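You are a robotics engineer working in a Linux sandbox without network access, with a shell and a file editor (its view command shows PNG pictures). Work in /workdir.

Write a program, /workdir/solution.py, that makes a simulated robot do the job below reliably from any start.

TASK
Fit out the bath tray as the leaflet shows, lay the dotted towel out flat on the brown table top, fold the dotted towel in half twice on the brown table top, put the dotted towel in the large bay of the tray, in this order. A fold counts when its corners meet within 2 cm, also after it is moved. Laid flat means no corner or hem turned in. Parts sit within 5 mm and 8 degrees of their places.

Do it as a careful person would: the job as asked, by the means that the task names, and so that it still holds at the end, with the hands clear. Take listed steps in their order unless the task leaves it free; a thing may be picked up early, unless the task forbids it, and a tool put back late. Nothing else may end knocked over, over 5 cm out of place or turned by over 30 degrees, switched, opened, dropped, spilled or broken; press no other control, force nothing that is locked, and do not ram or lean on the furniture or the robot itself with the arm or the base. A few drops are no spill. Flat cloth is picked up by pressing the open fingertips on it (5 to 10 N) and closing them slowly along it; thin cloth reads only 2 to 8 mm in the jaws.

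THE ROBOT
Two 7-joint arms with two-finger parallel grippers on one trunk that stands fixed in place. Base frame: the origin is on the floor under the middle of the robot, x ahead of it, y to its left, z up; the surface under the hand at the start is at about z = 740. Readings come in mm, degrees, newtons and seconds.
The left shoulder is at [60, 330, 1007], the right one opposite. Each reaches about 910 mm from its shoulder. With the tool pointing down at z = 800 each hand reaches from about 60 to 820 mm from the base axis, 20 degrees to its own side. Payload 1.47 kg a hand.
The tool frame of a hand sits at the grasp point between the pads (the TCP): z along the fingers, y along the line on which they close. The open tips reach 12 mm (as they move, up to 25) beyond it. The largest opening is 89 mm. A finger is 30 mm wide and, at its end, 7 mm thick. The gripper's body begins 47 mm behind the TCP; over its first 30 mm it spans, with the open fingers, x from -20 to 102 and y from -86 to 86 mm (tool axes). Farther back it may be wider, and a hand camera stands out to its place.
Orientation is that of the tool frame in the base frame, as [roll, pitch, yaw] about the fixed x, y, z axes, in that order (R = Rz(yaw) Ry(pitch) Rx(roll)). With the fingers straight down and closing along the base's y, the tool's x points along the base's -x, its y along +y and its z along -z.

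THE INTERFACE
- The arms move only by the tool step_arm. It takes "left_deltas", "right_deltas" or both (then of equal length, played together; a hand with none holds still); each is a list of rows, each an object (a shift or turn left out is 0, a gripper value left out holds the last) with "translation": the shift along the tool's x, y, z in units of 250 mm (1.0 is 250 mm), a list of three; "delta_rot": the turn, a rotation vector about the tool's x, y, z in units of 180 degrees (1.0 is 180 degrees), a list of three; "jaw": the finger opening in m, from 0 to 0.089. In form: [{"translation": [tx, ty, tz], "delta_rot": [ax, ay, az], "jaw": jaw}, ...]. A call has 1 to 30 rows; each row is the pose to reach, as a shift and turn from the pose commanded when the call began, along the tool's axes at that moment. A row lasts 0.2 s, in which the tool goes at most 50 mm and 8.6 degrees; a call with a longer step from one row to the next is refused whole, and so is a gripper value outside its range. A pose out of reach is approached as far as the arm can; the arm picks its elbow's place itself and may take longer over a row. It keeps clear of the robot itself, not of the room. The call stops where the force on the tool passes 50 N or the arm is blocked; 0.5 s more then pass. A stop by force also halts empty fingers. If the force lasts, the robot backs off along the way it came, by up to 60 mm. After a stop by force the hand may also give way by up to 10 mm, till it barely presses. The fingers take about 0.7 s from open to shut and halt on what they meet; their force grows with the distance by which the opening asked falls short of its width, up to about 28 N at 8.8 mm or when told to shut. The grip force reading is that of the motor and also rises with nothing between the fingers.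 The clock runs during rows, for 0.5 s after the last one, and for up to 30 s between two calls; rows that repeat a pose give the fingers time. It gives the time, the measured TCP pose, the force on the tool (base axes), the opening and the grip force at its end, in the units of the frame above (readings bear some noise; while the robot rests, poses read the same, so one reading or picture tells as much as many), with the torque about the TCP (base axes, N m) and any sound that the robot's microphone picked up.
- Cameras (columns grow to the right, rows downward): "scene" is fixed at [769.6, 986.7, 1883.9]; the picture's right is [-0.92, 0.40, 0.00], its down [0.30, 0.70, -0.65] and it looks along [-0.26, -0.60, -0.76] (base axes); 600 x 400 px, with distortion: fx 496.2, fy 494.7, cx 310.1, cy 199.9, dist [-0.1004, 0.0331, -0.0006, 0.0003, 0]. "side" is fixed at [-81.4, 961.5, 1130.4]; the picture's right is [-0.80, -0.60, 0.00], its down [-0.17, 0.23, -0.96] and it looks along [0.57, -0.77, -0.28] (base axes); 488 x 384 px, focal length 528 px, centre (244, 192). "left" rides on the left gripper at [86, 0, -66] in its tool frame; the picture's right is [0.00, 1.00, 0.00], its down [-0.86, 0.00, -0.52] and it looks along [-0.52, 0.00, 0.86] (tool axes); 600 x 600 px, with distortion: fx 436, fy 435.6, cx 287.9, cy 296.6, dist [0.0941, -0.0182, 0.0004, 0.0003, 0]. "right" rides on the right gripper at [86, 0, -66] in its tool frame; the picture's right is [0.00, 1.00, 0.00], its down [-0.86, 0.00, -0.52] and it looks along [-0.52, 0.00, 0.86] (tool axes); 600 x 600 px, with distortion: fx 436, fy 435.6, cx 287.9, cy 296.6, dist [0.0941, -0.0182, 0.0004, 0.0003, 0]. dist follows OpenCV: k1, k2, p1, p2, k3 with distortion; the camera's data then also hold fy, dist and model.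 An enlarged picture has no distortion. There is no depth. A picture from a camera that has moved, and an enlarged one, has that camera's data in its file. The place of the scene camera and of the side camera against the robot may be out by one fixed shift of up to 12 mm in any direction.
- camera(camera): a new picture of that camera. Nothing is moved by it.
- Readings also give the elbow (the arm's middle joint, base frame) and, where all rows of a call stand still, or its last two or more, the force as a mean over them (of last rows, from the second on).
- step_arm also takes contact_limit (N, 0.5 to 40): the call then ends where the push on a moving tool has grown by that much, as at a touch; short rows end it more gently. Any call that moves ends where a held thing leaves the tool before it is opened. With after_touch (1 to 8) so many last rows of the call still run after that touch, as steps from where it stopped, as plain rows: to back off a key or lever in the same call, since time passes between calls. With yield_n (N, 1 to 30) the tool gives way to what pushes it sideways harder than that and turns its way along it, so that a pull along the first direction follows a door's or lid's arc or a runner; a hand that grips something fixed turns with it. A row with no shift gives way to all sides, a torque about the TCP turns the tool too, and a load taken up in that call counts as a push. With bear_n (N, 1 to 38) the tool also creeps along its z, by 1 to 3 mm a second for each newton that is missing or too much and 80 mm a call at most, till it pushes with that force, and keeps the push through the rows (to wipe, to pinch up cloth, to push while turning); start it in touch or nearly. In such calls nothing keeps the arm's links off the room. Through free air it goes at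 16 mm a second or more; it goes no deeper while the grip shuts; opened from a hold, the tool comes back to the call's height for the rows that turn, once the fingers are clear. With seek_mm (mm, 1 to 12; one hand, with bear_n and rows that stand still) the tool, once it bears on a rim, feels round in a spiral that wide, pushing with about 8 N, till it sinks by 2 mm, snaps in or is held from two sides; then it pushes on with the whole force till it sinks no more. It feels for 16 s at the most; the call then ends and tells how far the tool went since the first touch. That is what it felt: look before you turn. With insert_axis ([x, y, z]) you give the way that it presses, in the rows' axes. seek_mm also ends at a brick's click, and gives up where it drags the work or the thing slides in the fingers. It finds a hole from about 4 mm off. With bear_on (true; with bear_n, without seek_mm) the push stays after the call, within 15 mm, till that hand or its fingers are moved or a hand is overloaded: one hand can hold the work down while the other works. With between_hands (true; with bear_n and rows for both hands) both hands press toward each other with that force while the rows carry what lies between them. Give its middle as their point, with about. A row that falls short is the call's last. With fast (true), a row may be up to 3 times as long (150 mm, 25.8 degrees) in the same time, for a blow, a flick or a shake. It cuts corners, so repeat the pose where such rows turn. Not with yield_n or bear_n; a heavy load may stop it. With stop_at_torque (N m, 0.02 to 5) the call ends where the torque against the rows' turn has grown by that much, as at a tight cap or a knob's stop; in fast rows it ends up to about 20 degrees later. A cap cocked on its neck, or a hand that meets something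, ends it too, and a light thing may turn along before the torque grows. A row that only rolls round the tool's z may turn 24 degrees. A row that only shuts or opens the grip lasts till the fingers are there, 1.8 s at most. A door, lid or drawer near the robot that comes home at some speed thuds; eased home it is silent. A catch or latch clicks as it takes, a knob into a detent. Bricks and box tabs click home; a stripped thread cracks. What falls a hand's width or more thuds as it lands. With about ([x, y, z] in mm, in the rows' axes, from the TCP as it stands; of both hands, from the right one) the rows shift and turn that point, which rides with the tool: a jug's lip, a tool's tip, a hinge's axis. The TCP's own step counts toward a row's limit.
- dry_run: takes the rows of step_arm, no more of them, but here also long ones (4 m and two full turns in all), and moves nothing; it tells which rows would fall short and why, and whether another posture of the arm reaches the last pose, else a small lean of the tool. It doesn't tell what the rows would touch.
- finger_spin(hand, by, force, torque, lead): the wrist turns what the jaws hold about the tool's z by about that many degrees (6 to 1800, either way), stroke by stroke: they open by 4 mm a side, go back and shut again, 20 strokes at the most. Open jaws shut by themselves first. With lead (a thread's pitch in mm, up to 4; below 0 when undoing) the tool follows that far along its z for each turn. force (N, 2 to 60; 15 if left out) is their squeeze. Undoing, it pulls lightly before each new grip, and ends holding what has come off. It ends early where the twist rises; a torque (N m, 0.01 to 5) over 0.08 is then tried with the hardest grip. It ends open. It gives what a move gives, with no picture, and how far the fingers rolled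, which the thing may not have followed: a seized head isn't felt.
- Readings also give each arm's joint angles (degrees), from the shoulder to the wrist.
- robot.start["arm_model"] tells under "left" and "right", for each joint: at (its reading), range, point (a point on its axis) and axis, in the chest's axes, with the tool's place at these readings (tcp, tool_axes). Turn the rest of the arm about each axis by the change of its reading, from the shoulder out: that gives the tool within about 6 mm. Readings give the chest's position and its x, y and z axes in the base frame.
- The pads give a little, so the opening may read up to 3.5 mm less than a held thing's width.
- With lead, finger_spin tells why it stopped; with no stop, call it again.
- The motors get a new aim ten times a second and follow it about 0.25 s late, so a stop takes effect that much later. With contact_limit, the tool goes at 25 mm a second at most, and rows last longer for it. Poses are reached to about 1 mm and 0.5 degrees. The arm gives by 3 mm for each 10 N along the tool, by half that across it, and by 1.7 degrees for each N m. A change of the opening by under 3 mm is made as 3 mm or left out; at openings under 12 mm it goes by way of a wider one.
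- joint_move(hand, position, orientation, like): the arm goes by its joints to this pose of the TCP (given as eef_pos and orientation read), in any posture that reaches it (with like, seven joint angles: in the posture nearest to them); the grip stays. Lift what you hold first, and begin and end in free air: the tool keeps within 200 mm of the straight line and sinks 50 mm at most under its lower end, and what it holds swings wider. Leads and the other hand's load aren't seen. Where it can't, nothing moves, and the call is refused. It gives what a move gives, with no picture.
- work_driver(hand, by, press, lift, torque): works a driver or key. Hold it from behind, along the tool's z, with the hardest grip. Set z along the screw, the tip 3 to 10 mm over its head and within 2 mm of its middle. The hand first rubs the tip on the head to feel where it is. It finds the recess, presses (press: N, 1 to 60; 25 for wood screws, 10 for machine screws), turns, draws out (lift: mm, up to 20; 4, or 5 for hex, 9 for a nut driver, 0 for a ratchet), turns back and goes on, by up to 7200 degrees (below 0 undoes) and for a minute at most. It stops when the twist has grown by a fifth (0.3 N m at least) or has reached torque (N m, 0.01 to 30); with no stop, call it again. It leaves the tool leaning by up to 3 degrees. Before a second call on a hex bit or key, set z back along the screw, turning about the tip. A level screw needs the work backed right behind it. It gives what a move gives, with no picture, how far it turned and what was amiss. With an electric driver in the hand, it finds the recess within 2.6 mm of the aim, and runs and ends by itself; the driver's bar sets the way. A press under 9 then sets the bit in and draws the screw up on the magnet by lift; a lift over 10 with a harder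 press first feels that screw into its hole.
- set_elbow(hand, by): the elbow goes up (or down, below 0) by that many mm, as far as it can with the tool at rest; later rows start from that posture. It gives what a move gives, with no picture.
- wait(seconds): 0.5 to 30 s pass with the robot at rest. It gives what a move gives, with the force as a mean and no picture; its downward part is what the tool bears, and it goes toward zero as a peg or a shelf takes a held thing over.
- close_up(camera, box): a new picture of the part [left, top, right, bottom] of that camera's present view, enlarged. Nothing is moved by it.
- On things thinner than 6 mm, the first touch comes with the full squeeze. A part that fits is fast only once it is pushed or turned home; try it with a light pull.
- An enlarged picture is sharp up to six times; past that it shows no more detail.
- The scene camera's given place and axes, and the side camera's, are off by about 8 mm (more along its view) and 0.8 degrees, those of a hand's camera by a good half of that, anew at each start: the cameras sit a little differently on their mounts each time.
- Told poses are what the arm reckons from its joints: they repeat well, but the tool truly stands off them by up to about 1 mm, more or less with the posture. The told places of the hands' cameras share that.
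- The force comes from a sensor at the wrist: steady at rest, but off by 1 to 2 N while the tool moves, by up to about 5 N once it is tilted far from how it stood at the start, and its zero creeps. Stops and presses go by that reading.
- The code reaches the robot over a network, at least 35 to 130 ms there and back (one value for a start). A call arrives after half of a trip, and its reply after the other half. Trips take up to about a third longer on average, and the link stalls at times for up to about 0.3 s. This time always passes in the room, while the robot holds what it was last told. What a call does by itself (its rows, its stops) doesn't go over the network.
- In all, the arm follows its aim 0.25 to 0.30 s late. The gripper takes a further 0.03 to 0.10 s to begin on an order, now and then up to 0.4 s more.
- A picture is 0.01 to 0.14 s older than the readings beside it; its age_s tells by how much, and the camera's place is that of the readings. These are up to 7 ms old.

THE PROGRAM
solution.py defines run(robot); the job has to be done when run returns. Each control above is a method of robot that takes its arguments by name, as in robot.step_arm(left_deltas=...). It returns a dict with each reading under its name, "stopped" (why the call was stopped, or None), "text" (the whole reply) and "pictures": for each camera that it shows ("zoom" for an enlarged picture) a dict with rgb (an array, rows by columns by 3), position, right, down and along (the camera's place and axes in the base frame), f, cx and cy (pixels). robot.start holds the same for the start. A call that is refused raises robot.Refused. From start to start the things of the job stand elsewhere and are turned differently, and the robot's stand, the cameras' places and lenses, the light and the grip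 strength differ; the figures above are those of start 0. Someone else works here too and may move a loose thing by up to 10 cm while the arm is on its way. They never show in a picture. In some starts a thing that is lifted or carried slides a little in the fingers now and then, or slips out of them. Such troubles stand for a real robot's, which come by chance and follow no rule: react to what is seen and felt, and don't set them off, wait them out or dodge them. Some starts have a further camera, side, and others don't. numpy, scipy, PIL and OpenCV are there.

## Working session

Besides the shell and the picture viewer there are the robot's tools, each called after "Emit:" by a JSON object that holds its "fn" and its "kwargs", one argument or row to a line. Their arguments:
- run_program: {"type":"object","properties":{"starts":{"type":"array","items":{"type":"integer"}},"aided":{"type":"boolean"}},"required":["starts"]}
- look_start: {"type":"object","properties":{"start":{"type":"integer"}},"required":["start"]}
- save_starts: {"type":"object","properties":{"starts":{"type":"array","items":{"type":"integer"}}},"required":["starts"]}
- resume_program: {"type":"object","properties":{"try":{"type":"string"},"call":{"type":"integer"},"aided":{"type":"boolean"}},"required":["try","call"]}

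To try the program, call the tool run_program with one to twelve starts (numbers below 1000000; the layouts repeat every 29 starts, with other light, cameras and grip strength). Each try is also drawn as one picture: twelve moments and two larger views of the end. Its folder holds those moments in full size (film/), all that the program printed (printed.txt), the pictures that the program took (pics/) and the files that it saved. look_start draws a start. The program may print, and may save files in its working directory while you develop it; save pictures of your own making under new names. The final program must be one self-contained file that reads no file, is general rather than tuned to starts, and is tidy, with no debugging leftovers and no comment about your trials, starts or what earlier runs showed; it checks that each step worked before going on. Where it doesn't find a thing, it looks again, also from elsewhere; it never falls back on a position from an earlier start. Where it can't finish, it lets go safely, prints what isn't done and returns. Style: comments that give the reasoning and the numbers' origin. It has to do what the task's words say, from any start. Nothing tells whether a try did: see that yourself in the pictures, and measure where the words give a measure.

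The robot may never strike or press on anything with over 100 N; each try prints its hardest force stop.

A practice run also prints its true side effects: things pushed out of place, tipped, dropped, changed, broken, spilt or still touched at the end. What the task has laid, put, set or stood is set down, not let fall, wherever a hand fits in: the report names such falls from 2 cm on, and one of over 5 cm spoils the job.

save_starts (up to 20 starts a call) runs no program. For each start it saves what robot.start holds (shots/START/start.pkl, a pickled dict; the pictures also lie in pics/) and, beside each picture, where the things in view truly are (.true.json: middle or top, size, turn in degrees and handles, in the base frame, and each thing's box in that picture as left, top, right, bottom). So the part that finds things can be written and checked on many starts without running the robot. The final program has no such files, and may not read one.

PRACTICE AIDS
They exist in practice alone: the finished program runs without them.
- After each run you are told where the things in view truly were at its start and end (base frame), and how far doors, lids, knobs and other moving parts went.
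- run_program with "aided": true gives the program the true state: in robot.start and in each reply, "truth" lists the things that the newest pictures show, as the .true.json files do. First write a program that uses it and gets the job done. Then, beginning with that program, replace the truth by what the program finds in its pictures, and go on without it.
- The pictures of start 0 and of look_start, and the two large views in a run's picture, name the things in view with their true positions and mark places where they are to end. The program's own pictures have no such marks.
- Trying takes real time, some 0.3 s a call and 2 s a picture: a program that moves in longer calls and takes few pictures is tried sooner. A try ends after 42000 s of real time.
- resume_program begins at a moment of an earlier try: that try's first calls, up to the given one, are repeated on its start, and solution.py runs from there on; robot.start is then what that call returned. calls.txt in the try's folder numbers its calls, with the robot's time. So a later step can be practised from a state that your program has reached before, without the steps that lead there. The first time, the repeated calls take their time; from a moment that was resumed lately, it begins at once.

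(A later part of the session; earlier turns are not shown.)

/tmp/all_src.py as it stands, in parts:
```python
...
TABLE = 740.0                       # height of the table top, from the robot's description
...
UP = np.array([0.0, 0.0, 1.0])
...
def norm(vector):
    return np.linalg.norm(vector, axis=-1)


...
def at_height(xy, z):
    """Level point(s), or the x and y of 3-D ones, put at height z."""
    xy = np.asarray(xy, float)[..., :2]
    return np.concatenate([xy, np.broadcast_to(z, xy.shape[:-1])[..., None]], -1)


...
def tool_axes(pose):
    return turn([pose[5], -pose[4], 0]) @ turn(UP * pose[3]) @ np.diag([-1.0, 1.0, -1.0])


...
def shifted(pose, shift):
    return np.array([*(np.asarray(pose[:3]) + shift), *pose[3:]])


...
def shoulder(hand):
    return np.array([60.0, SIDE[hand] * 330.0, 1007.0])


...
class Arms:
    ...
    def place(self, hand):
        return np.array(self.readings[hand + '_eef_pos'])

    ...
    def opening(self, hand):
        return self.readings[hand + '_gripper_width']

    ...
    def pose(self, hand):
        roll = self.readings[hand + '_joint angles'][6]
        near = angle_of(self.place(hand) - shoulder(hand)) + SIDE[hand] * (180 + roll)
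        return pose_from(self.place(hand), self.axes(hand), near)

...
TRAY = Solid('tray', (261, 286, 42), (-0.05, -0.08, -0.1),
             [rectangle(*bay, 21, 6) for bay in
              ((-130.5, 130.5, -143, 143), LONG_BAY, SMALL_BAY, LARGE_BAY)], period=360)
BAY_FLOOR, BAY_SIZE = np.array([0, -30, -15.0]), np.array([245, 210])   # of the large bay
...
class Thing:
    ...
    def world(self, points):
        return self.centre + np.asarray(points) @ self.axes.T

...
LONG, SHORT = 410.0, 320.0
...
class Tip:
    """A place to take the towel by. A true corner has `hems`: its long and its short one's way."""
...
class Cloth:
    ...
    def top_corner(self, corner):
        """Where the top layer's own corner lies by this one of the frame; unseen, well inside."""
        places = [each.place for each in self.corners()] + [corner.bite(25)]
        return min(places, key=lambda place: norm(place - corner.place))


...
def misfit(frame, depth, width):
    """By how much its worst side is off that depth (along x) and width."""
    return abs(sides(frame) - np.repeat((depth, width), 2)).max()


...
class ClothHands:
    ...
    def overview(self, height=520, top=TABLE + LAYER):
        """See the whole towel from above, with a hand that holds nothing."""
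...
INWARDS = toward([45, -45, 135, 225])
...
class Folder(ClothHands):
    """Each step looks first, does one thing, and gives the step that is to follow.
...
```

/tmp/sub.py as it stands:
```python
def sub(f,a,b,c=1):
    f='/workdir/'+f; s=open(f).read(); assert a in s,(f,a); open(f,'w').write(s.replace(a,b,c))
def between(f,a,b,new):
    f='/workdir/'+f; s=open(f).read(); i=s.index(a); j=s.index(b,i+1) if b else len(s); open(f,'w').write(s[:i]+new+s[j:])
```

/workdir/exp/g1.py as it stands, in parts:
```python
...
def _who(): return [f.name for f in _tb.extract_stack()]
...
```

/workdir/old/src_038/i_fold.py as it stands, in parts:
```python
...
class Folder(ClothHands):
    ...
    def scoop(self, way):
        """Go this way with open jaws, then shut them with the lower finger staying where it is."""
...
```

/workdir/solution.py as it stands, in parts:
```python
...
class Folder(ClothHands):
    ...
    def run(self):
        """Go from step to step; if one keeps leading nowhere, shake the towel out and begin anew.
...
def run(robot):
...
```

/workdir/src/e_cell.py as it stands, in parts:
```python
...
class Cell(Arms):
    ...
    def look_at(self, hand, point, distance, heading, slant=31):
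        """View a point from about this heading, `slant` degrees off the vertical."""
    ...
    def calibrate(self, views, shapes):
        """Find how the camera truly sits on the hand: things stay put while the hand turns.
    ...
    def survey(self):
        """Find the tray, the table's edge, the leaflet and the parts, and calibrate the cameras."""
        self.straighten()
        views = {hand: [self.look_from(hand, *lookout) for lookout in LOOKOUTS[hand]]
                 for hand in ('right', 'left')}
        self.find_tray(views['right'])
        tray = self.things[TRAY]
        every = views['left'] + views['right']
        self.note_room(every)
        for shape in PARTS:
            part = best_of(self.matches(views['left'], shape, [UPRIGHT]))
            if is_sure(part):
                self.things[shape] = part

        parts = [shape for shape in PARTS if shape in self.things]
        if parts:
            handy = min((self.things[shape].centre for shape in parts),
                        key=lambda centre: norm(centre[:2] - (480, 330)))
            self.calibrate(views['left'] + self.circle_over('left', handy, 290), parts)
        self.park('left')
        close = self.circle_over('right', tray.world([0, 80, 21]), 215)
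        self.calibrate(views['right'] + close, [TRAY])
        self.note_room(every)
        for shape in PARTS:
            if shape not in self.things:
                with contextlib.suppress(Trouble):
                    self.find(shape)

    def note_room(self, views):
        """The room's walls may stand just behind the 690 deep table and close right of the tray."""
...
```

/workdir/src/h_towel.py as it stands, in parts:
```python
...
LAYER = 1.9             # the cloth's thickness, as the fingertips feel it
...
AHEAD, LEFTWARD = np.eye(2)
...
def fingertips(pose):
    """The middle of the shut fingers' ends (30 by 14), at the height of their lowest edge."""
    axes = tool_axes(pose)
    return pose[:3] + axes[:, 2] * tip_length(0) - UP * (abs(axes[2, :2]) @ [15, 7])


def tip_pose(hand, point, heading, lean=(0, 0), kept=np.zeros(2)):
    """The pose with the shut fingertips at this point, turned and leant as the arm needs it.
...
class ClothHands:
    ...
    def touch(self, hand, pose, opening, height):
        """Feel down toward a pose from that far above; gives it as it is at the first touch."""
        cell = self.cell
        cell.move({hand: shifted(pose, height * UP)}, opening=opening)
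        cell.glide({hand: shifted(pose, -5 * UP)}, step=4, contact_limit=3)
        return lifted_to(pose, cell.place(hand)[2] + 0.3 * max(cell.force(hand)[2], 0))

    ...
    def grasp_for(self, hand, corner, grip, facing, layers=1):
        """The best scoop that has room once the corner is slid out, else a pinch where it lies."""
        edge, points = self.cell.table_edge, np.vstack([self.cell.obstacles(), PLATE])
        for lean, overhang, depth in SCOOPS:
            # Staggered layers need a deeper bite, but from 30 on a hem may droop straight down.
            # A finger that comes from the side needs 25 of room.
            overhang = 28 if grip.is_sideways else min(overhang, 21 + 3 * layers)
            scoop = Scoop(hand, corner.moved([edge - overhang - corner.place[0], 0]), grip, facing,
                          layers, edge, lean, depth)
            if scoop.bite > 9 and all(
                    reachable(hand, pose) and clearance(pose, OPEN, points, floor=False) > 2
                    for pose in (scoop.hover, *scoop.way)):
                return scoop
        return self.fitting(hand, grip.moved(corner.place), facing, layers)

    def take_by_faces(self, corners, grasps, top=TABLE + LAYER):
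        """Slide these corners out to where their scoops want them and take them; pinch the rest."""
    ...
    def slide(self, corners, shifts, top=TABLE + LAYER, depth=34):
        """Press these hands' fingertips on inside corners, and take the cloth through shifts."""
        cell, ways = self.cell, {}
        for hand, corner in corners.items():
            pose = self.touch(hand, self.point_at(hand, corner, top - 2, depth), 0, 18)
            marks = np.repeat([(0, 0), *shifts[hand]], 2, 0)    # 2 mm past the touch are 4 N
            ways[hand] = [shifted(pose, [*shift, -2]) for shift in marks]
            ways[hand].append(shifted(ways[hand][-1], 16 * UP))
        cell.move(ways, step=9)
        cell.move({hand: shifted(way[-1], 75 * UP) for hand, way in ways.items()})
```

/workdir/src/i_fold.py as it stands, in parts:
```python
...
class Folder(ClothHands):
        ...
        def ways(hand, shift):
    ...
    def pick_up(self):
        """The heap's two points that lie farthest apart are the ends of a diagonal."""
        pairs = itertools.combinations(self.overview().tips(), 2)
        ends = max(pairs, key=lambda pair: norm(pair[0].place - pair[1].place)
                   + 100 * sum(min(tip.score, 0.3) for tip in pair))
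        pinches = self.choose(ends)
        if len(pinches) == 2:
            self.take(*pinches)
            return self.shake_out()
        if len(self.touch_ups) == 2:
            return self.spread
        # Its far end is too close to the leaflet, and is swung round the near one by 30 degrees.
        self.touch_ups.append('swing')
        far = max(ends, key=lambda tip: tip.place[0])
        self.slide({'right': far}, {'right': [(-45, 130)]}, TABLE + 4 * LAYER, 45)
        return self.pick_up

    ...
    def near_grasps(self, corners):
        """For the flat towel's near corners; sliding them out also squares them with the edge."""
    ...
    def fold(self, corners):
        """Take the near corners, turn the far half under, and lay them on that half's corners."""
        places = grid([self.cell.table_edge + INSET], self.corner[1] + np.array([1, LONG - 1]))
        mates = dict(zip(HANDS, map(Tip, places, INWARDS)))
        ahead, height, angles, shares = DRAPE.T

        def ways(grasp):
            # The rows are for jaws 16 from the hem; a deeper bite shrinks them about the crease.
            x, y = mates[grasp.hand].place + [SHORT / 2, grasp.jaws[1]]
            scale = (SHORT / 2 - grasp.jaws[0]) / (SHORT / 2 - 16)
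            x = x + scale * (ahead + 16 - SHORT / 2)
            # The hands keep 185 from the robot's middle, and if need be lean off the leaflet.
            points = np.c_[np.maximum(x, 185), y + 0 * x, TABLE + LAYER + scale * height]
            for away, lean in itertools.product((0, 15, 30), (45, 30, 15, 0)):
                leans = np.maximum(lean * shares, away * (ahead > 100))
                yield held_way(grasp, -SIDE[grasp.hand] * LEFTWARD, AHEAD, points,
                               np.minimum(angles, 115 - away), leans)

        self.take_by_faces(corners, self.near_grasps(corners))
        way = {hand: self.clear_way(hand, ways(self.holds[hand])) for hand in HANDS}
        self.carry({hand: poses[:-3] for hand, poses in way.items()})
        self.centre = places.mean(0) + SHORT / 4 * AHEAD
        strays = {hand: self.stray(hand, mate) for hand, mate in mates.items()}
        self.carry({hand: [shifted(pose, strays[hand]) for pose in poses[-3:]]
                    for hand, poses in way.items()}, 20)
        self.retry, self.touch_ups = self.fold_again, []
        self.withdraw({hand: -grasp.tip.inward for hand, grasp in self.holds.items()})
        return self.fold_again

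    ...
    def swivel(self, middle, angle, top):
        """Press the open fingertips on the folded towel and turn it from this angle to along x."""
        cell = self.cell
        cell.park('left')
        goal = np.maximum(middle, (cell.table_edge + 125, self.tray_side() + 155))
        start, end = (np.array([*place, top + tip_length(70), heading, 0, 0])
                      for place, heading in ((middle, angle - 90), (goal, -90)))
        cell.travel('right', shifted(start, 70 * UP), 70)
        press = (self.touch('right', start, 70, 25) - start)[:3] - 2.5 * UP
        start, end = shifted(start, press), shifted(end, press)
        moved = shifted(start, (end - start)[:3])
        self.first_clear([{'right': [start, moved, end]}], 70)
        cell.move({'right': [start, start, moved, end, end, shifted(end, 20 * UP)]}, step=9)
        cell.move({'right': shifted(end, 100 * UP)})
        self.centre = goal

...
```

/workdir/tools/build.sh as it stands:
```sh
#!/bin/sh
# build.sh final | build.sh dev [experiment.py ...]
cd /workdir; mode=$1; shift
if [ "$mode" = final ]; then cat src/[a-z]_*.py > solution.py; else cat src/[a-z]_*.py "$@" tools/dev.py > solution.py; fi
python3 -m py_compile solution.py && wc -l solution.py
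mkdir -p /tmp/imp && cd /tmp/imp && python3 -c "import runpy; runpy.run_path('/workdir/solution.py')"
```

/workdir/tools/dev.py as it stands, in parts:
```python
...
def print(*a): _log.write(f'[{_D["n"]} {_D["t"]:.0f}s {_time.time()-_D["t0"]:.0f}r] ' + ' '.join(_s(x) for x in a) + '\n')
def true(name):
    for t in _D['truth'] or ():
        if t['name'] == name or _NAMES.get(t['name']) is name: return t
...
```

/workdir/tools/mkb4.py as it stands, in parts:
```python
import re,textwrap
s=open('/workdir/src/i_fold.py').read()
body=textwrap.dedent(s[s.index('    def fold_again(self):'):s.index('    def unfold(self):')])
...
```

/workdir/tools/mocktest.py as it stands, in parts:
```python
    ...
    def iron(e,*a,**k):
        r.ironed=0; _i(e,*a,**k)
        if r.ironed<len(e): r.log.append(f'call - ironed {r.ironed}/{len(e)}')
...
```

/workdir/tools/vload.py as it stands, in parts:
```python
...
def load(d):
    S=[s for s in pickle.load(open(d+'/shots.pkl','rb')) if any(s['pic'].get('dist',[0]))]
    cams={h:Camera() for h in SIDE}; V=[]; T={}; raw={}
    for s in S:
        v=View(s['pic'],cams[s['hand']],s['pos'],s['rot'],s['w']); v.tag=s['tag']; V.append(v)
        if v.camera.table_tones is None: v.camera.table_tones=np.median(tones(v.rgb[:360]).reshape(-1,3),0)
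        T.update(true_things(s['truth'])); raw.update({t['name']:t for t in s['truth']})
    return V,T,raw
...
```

View /tmp/v/a.png

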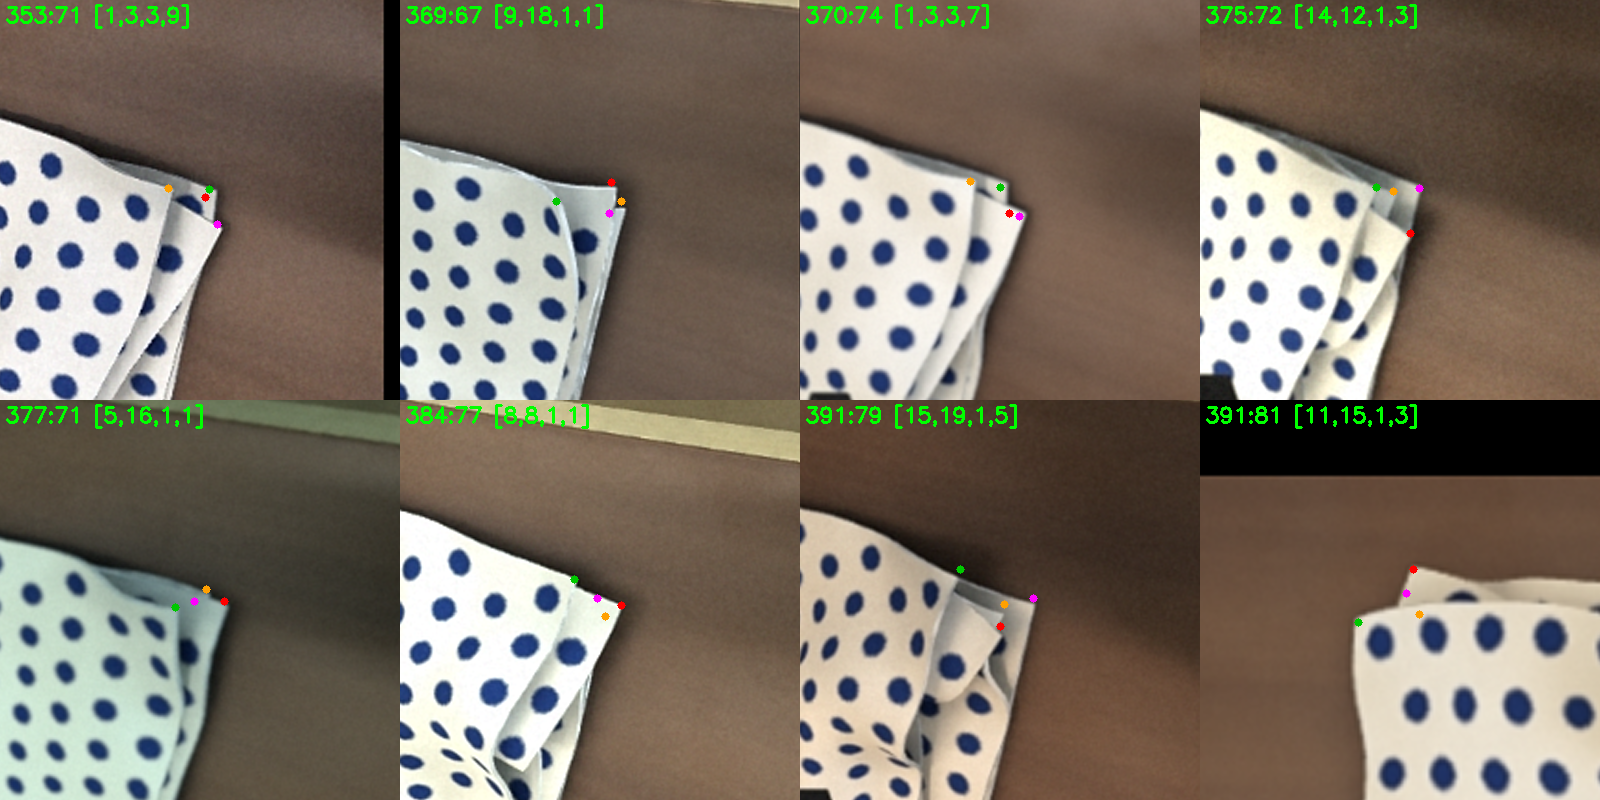

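```bash
cd /workdir; cat > /tmp/p1.py <<'E'
exec(open('/workdir/tools/sub.py').read())
sub('src/e_cell.py','''        self.calibrate(views['right'] + close, [TRAY])
        self.note_room(every)
''','''        self.calibrate(views['right'] + close, [TRAY])
        if len(self.heap):      # the lookouts have the towel only at the edges of their pictures
            with contextlib.suppress(Trouble):
                point = at_height(self.heap.mean(0) - [100, 0, 0], TABLE)
                every.append(self.look_at('right', point, 500, 180, 10))
        self.note_room(every)
''')
sub('src/i_fold.py','''        press = (self.touch('right', start, 70, 25) - start)[:3] - 2.5 * UP
''','''        # What is felt higher up than four layers is a pleat, and is pressed flat.
        press = (min(self.touch('right', start, 70, 25)[2] - start[2], 0) - 2.5) * UP
''')
sub('src/i_fold.py','''        self.slide({'right': far}, {'right': [(-45, 130)]}, TABLE + 4 * LAYER, 45)
''','''        hand = 'left' if far.place[1] > -65 else 'right'
        self.slide({hand: far}, {hand: [(-45, 130)]}, TABLE + 4 * LAYER, 45)
''')
sub('src/h_towel.py','''            ways[hand] = [shifted(pose, [*shift, -2]) for shift in marks]
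''','''            ways[hand] = [tip_pose(hand, fingertips(pose) + [*shift, -2], pose[3], pose[4:])
                          for shift in marks]
''')
sub('src/h_towel.py','''            if scoop.bite > 9 and all(
''','''            wrist = scoop.pose[0] - 247 * tool_axes(scoop.pose)[0, 2]
            if scoop.bite > 9 and wrist > shoulder(hand)[0] + 10 and all(
''')
sub('src/i_fold.py','''        self.take_by_faces(corners, self.near_grasps(corners))
        way = {''','''        self.take_by_faces(corners, self.near_grasps(corners))
        if self.holds['right'].lean and self.cell.opening('right') > 2.6:
            self.holds['right'].jaws -= 8 * AHEAD       # the hem has curled under in the jaws
        way = {''')
E
python3 /tmp/p1.py; cat tools/mocktest.py | head -50; sed -n 1,60p src/f_parts.py >/dev/null
```

```text
exec(open('/workdir/tools/mock.py').read())
import traceback
np.set_printoptions(suppress=True,linewidth=200)
for k,case in CASES.items():
    if len(sys.argv)>1 and str(k) not in sys.argv[1:]: continue
    r,c=mock_cell(*case); t0=time.time(); f=Folder(c); c.view_tray=lambda: c.look_at('right', c.things[TRAY].world([-25, 95, 35]), 210, 180); print('##',k,case[:2],f.corner,f.corner-case[:2]-[320,0],'cpu %.1f'%(time.time()-t0),end=' ')
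    r.towel=(f.corner+[-160,205],0.5,r.towel[2]); f.refolds=0
    _p=c.play
    def play(paths,op,**k):
        if sys._getframe(1).f_code.co_name=='iron': r.ironed+=len(paths)
        return _p(paths,op,**k)
    c.play=play; _i=f.iron
    def iron(e,*a,**k):
        r.ironed=0; _i(e,*a,**k)
        if r.ironed<len(e): r.log.append(f'call - ironed {r.ironed}/{len(e)}')
    f.iron=iron
    def attempt(name,fn):
        r.log.clear()
        try: fn()
        except Exception: print('\n   FAIL',name,[x.name for x in traceback.extract_tb(sys.exc_info()[2])][2:],sys.exc_info()[1],end=''); f.holds={}; [c.glide({h:lifted_to(c.pose(h),max(900,c.place(h)[2]))}) for h in SIDE]
        seen={}; [seen.setdefault(l.split()[1],l) for l in r.log]; [print('\n   ',name,l,end='') for l in list(seen.values())[:2]]
    FULL=os.environ.get('FULL'); globals()['SQUARE']=int(os.environ.get('SQ',1))
    for sp in (440,360,270,360) if FULL else ():
        r.spans=[sp]; attempt(f'spread{sp}',f.spread)
    for h,i in (('left',1),('right',0)) if FULL else ():
        F=f.overview(520).frame(); c.park('left'); attempt('draw'+h,lambda:(f.take(Pinch(h,F[i],SIDE[h])),f.draw_out(h)))
    F=f.overview(520).frame()
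    for a,b in ((0,1),(2,3)) if FULL else (): attempt(f'tug{a}{b}',lambda:f.slide({'right':F[a],'left':F[b]},{'right':[(0,-8)],'left':[(0,8)]}))
    [attempt('iron',lambda:f.iron(cs)) for cs in by_hands(F,range(4)) if FULL]
    off=np.array(eval(os.environ.get('OFF','0,0'))); r.towel=(r.towel[0]+off,0.5,r.towel[2])
    def slide(c_,s_,*a):
        _s(c_,s_,*a)
        r.towel=(r.towel[0]+list(s_.values())[0][-1],*r.towel[1:])
    _s=f.slide; f.slide=slide; Cloth.stray=lambda s,c: np.array([-1.,1.])
    _t=f.take_by_faces
    def tbf(t,g,*a): print([getattr(x,'lean') for x in g],end=''); _t(t,g,*a)
    f.take_by_faces=tbf
    _w=f.withdraw
    def wd(o): print('w',[int(norm(c.pose(h)[4:])) for h in o],end=' '); _w(o)
    f.withdraw=wd
    if FULL:
        keep=r.towel; r.spans=[376]; attempt('turnover',lambda:f.spread(f.overview().frame()[:2])); r.towel=keep
    attempt('fold1',lambda:r.log.append('call spread!') if f.smooth()==f.spread else 0); r.towel=(np.array([c.table_edge+100,f.corner[1]+205]),0.5,(160,410))
    f.touch_ups=[0,0,1,1]*int(os.environ.get('NOIRON',0)); attempt('fold2',lambda:[f.fold_again() for _ in range(1)]); r.towel=(f.centre.copy(),0.5,(160,205))
    _v=f.swivel; f.by_hems=bool(int(os.environ.get('HEMS',0)))
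    def swv(m,a,t): _v(m,a,t); r.towel=(f.centre.copy(),0.5,(205,160))
    f.swivel=swv; attempt('swivel',f.stow)
    _g=c.grip; c.grip=lambda o,*h:(print('g',c.pose('right')[4:].round(),end='') if o==26 else 0,_g(o,*h))
    attempt('stow',lambda:r.log.append('call notstowed!') if f.stow()!=f.inspect else 0)
    r.towel=(f.centre+[0,-40],0.5,(205,160)); attempt('inspect1',f.inspect); attempt('inspect',lambda:r.log.append('call unfold!') if f.inspect() else 0)
```

```bash
cd /workdir; python3 - <<'E'
import json,glob
out=[]
for s in range(29):
    for f in glob.glob(f'/workdir/shots/{s}/pics/*.true.json'):
        d=json.load(open(f)); d=d if isinstance(d,list) else d.get('things',d)
        t=[x for x in d if x['name']=='dotted towel']
        if t: out.append(f"{s}:{t[0]['centre'][0]:.0f},{t[0]['centre'][1]:.0f}"); break
print(' '.join(out))
E
cat > exp/b5.py <<'E'

LIMIT, PICS = 3300, 0
_inspect = Folder.inspect
def _gaps():
    c = np.array(true('dotted towel')['own_corners'], float); return 'gap', norm(c[:, None] - c).max(), 'xy', norm((c[:, None] - c)[..., :2]).max()
def inspect(self):
    r = _inspect(self)
    if true('dotted towel'): print('DONE' if r is None else 'NOTDONE', 'hems', self.by_hems, *_gaps())
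    if r is None and not self.by_hems:
        top = self.cell.things[TRAY].world(BAY_FLOOR)[2] + 4 * LAYER
        c = np.array(true('dotted towel')['own_corners'], float); k = c[:, 2].argmax()
        with contextlib.suppress(Trouble):
            self.slide({'right': Tip(c[k, :2], INWARDS[0])}, {'right': [(0, 0)]}, top, 10)
            self.overview(400, top); print('PATTED', *_gaps())
    return r
Folder.inspect = inspect
_gap = Folder.gap
def gap(self, cloth, corner, excess):
    r = _gap(self, cloth, corner, excess); print('  askew', r, cloth.top_corner(corner) - corner.place, corner.missing, excess); return r
Folder.gap = gap
_mr = Folder.may_refold
def may_refold(self):
    print('REFOLD', _who()[-2]); return _mr(self)
Folder.may_refold = may_refold
_fa = Folder.fold_again
def fold_again(self):
    r = _fa(self)
    if r == self.stow:
        print('> stow (before ironing)')
        frame = self.overview(340, TABLE + 4 * LAYER).frame()
        if misfit(frame, SHORT / 2, LONG / 2) < 30: self.iron({'left': frame[1]}, TABLE + 4 * LAYER)
    return r
Folder.fold_again = fold_again
E
NOIRON=1 python3 tools/mocktest.py 2>&1 | cut -c1-200 | tail -40
```

```text
0:505,148 1:545,60 2:379,52 3:523,-21 4:608,-66 5:601,-38 6:554,-69 7:579,29 8:611,74 9:604,110 10:429,-46 11:607,-31 12:572,38 13:604,-65 14:502,15 15:575,34 16:451,15 17:602,6 18:564,29 19:615,30 20:548,5 21:593,-70 22:613,-132 23:634,9 24:575,48 25:595,8 26:477,4 27:470,-108 28:634,48
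## 0 (295.0, -107.0) [630.  53.] [ 15. 160.] cpu 0.6 [45, 45]w [44, 44] [45]w [29] w [44] [45]g [-35.  -0.] sim 233 cpu 12
## 1 (345.0, -157.0) [683.   3.] [ 18. 160.] cpu 0.4 [45, 45]w [44, 44] [45]w [29] w [44] [45]g [-25.   0.] sim 232 cpu 10
## 2 (195.0, -107.0) [542. 113.] [ 27. 220.] cpu 0.5 [0, 35]w [44, 44] [0]w [29] w [44] 
    fold2 call 44 right [233. 131. 890.   0.  -0. -45.] gap 0[0]g [-35.   0.] sim 210 cpu 13
## 3 (345.0, -207.0) [668.  13.] [  3. 220.] cpu 0.4 [45, 45]w [44, 44] [45]w [29] w [44] [45]g [-25.  -0.] sim 235 cpu 15
## 4 (395.0, -257.0) [721. -57.] [  6. 200.] cpu 0.5 [45, 45]w [44, 44] [45]w [29] w [44] [45]g [-15.   0.] sim 235 cpu 15
## 7 (395.0, -257.0) [733. -57.] [ 18. 200.] cpu 0.5 [45, 45]w [44, 44] [45]w [29] w [44] [45]g [-15.   0.] sim 235 cpu 15
## 9 (395.0, -157.0) [718. -57.] [  3. 100.] cpu 0.5 [45, 45]w [44, 44] [45]w [29] w [44] [45]g [-15.   0.] sim 230 cpu 13
## 10 (245.0, -257.0) [571.  63.] [  6. 320.] cpu 0.4 [35, 45]w [44, 44] [45]w [29] w [44] [35]g [-35.  -0.] sim 238 cpu 12
## 14 (295.0, -207.0) [642.  53.] [ 27. 260.] cpu 0.4 [45, 45]w [44, 44] [45]w [29] w [44] [45]g [-35.   0.] sim 237 cpu 14
## 16 (245.0, -157.0) [565.  63.] [  0. 220.] cpu 0.4 [35, 45]w [44, 44] [45]w [29] w [44] [35]g [-35.   0.] sim 235 cpu 11
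## 17 (395.0, -207.0) [736. -67.] [ 21. 140.] cpu 0.4 [45, 45]w [44, 44] [45]w [29] w [44] [45]g [-15.  -0.] sim 231 cpu 13
## 20 (345.0, -207.0) [692.  13.] [ 27. 220.] cpu 0.5 [45, 45]w [44, 44] [45]w [29] w [44] [45]g [-25.  -0.] sim 234 cpu 11
## 21 (395.0, -307.0) [742. -67.] [ 27. 240.] cpu 0.4 [45, 45]w [44, 44] [45]w [29] w [44] [45]g [-15.  -0.] sim 237 cpu 11
## 22 (395.0, -307.0) [718. -67.] [  3. 240.] cpu 0.4 [45, 45]w [44, 44] [45]w [29] w [44] [45]g [-15.  -0.] sim 236 cpu 14
## 23 (395.0, -257.0) [742. -57.] [ 27. 200.] cpu 0.5 [45, 45]w [44, 44] [45]w [29] w [44] [45]g [-15.   0.] sim 235 cpu 12
## 24 (395.0, -157.0) [742. -57.] [ 27. 100.] cpu 0.4 [45, 45]w [44, 44] [45]w [29] w [44] [45]g [-15.   0.] sim 231 cpu 11
## 26 (295.0, -207.0) [627.  53.] [ 12. 260.] cpu 0.4 [45, 45]w [44, 44] [45]w [29] w [44] [45]g [-35.   0.] sim 236 cpu 14
```

```bash
cd /workdir; sh tools/build.sh dev exp/r.py exp/g1.py exp/b5.py && python3 -c "
import ast;s=open('solution.py').read();ast.parse(s);print(len(s.split(chr(10))), s.count('def run(robot)'), 'LIMIT, PICS = 3300' in s)"; rm -rf old/src_058; cp -r src old/src_058
```

```text
3084 solution.py
3085 2 True
```

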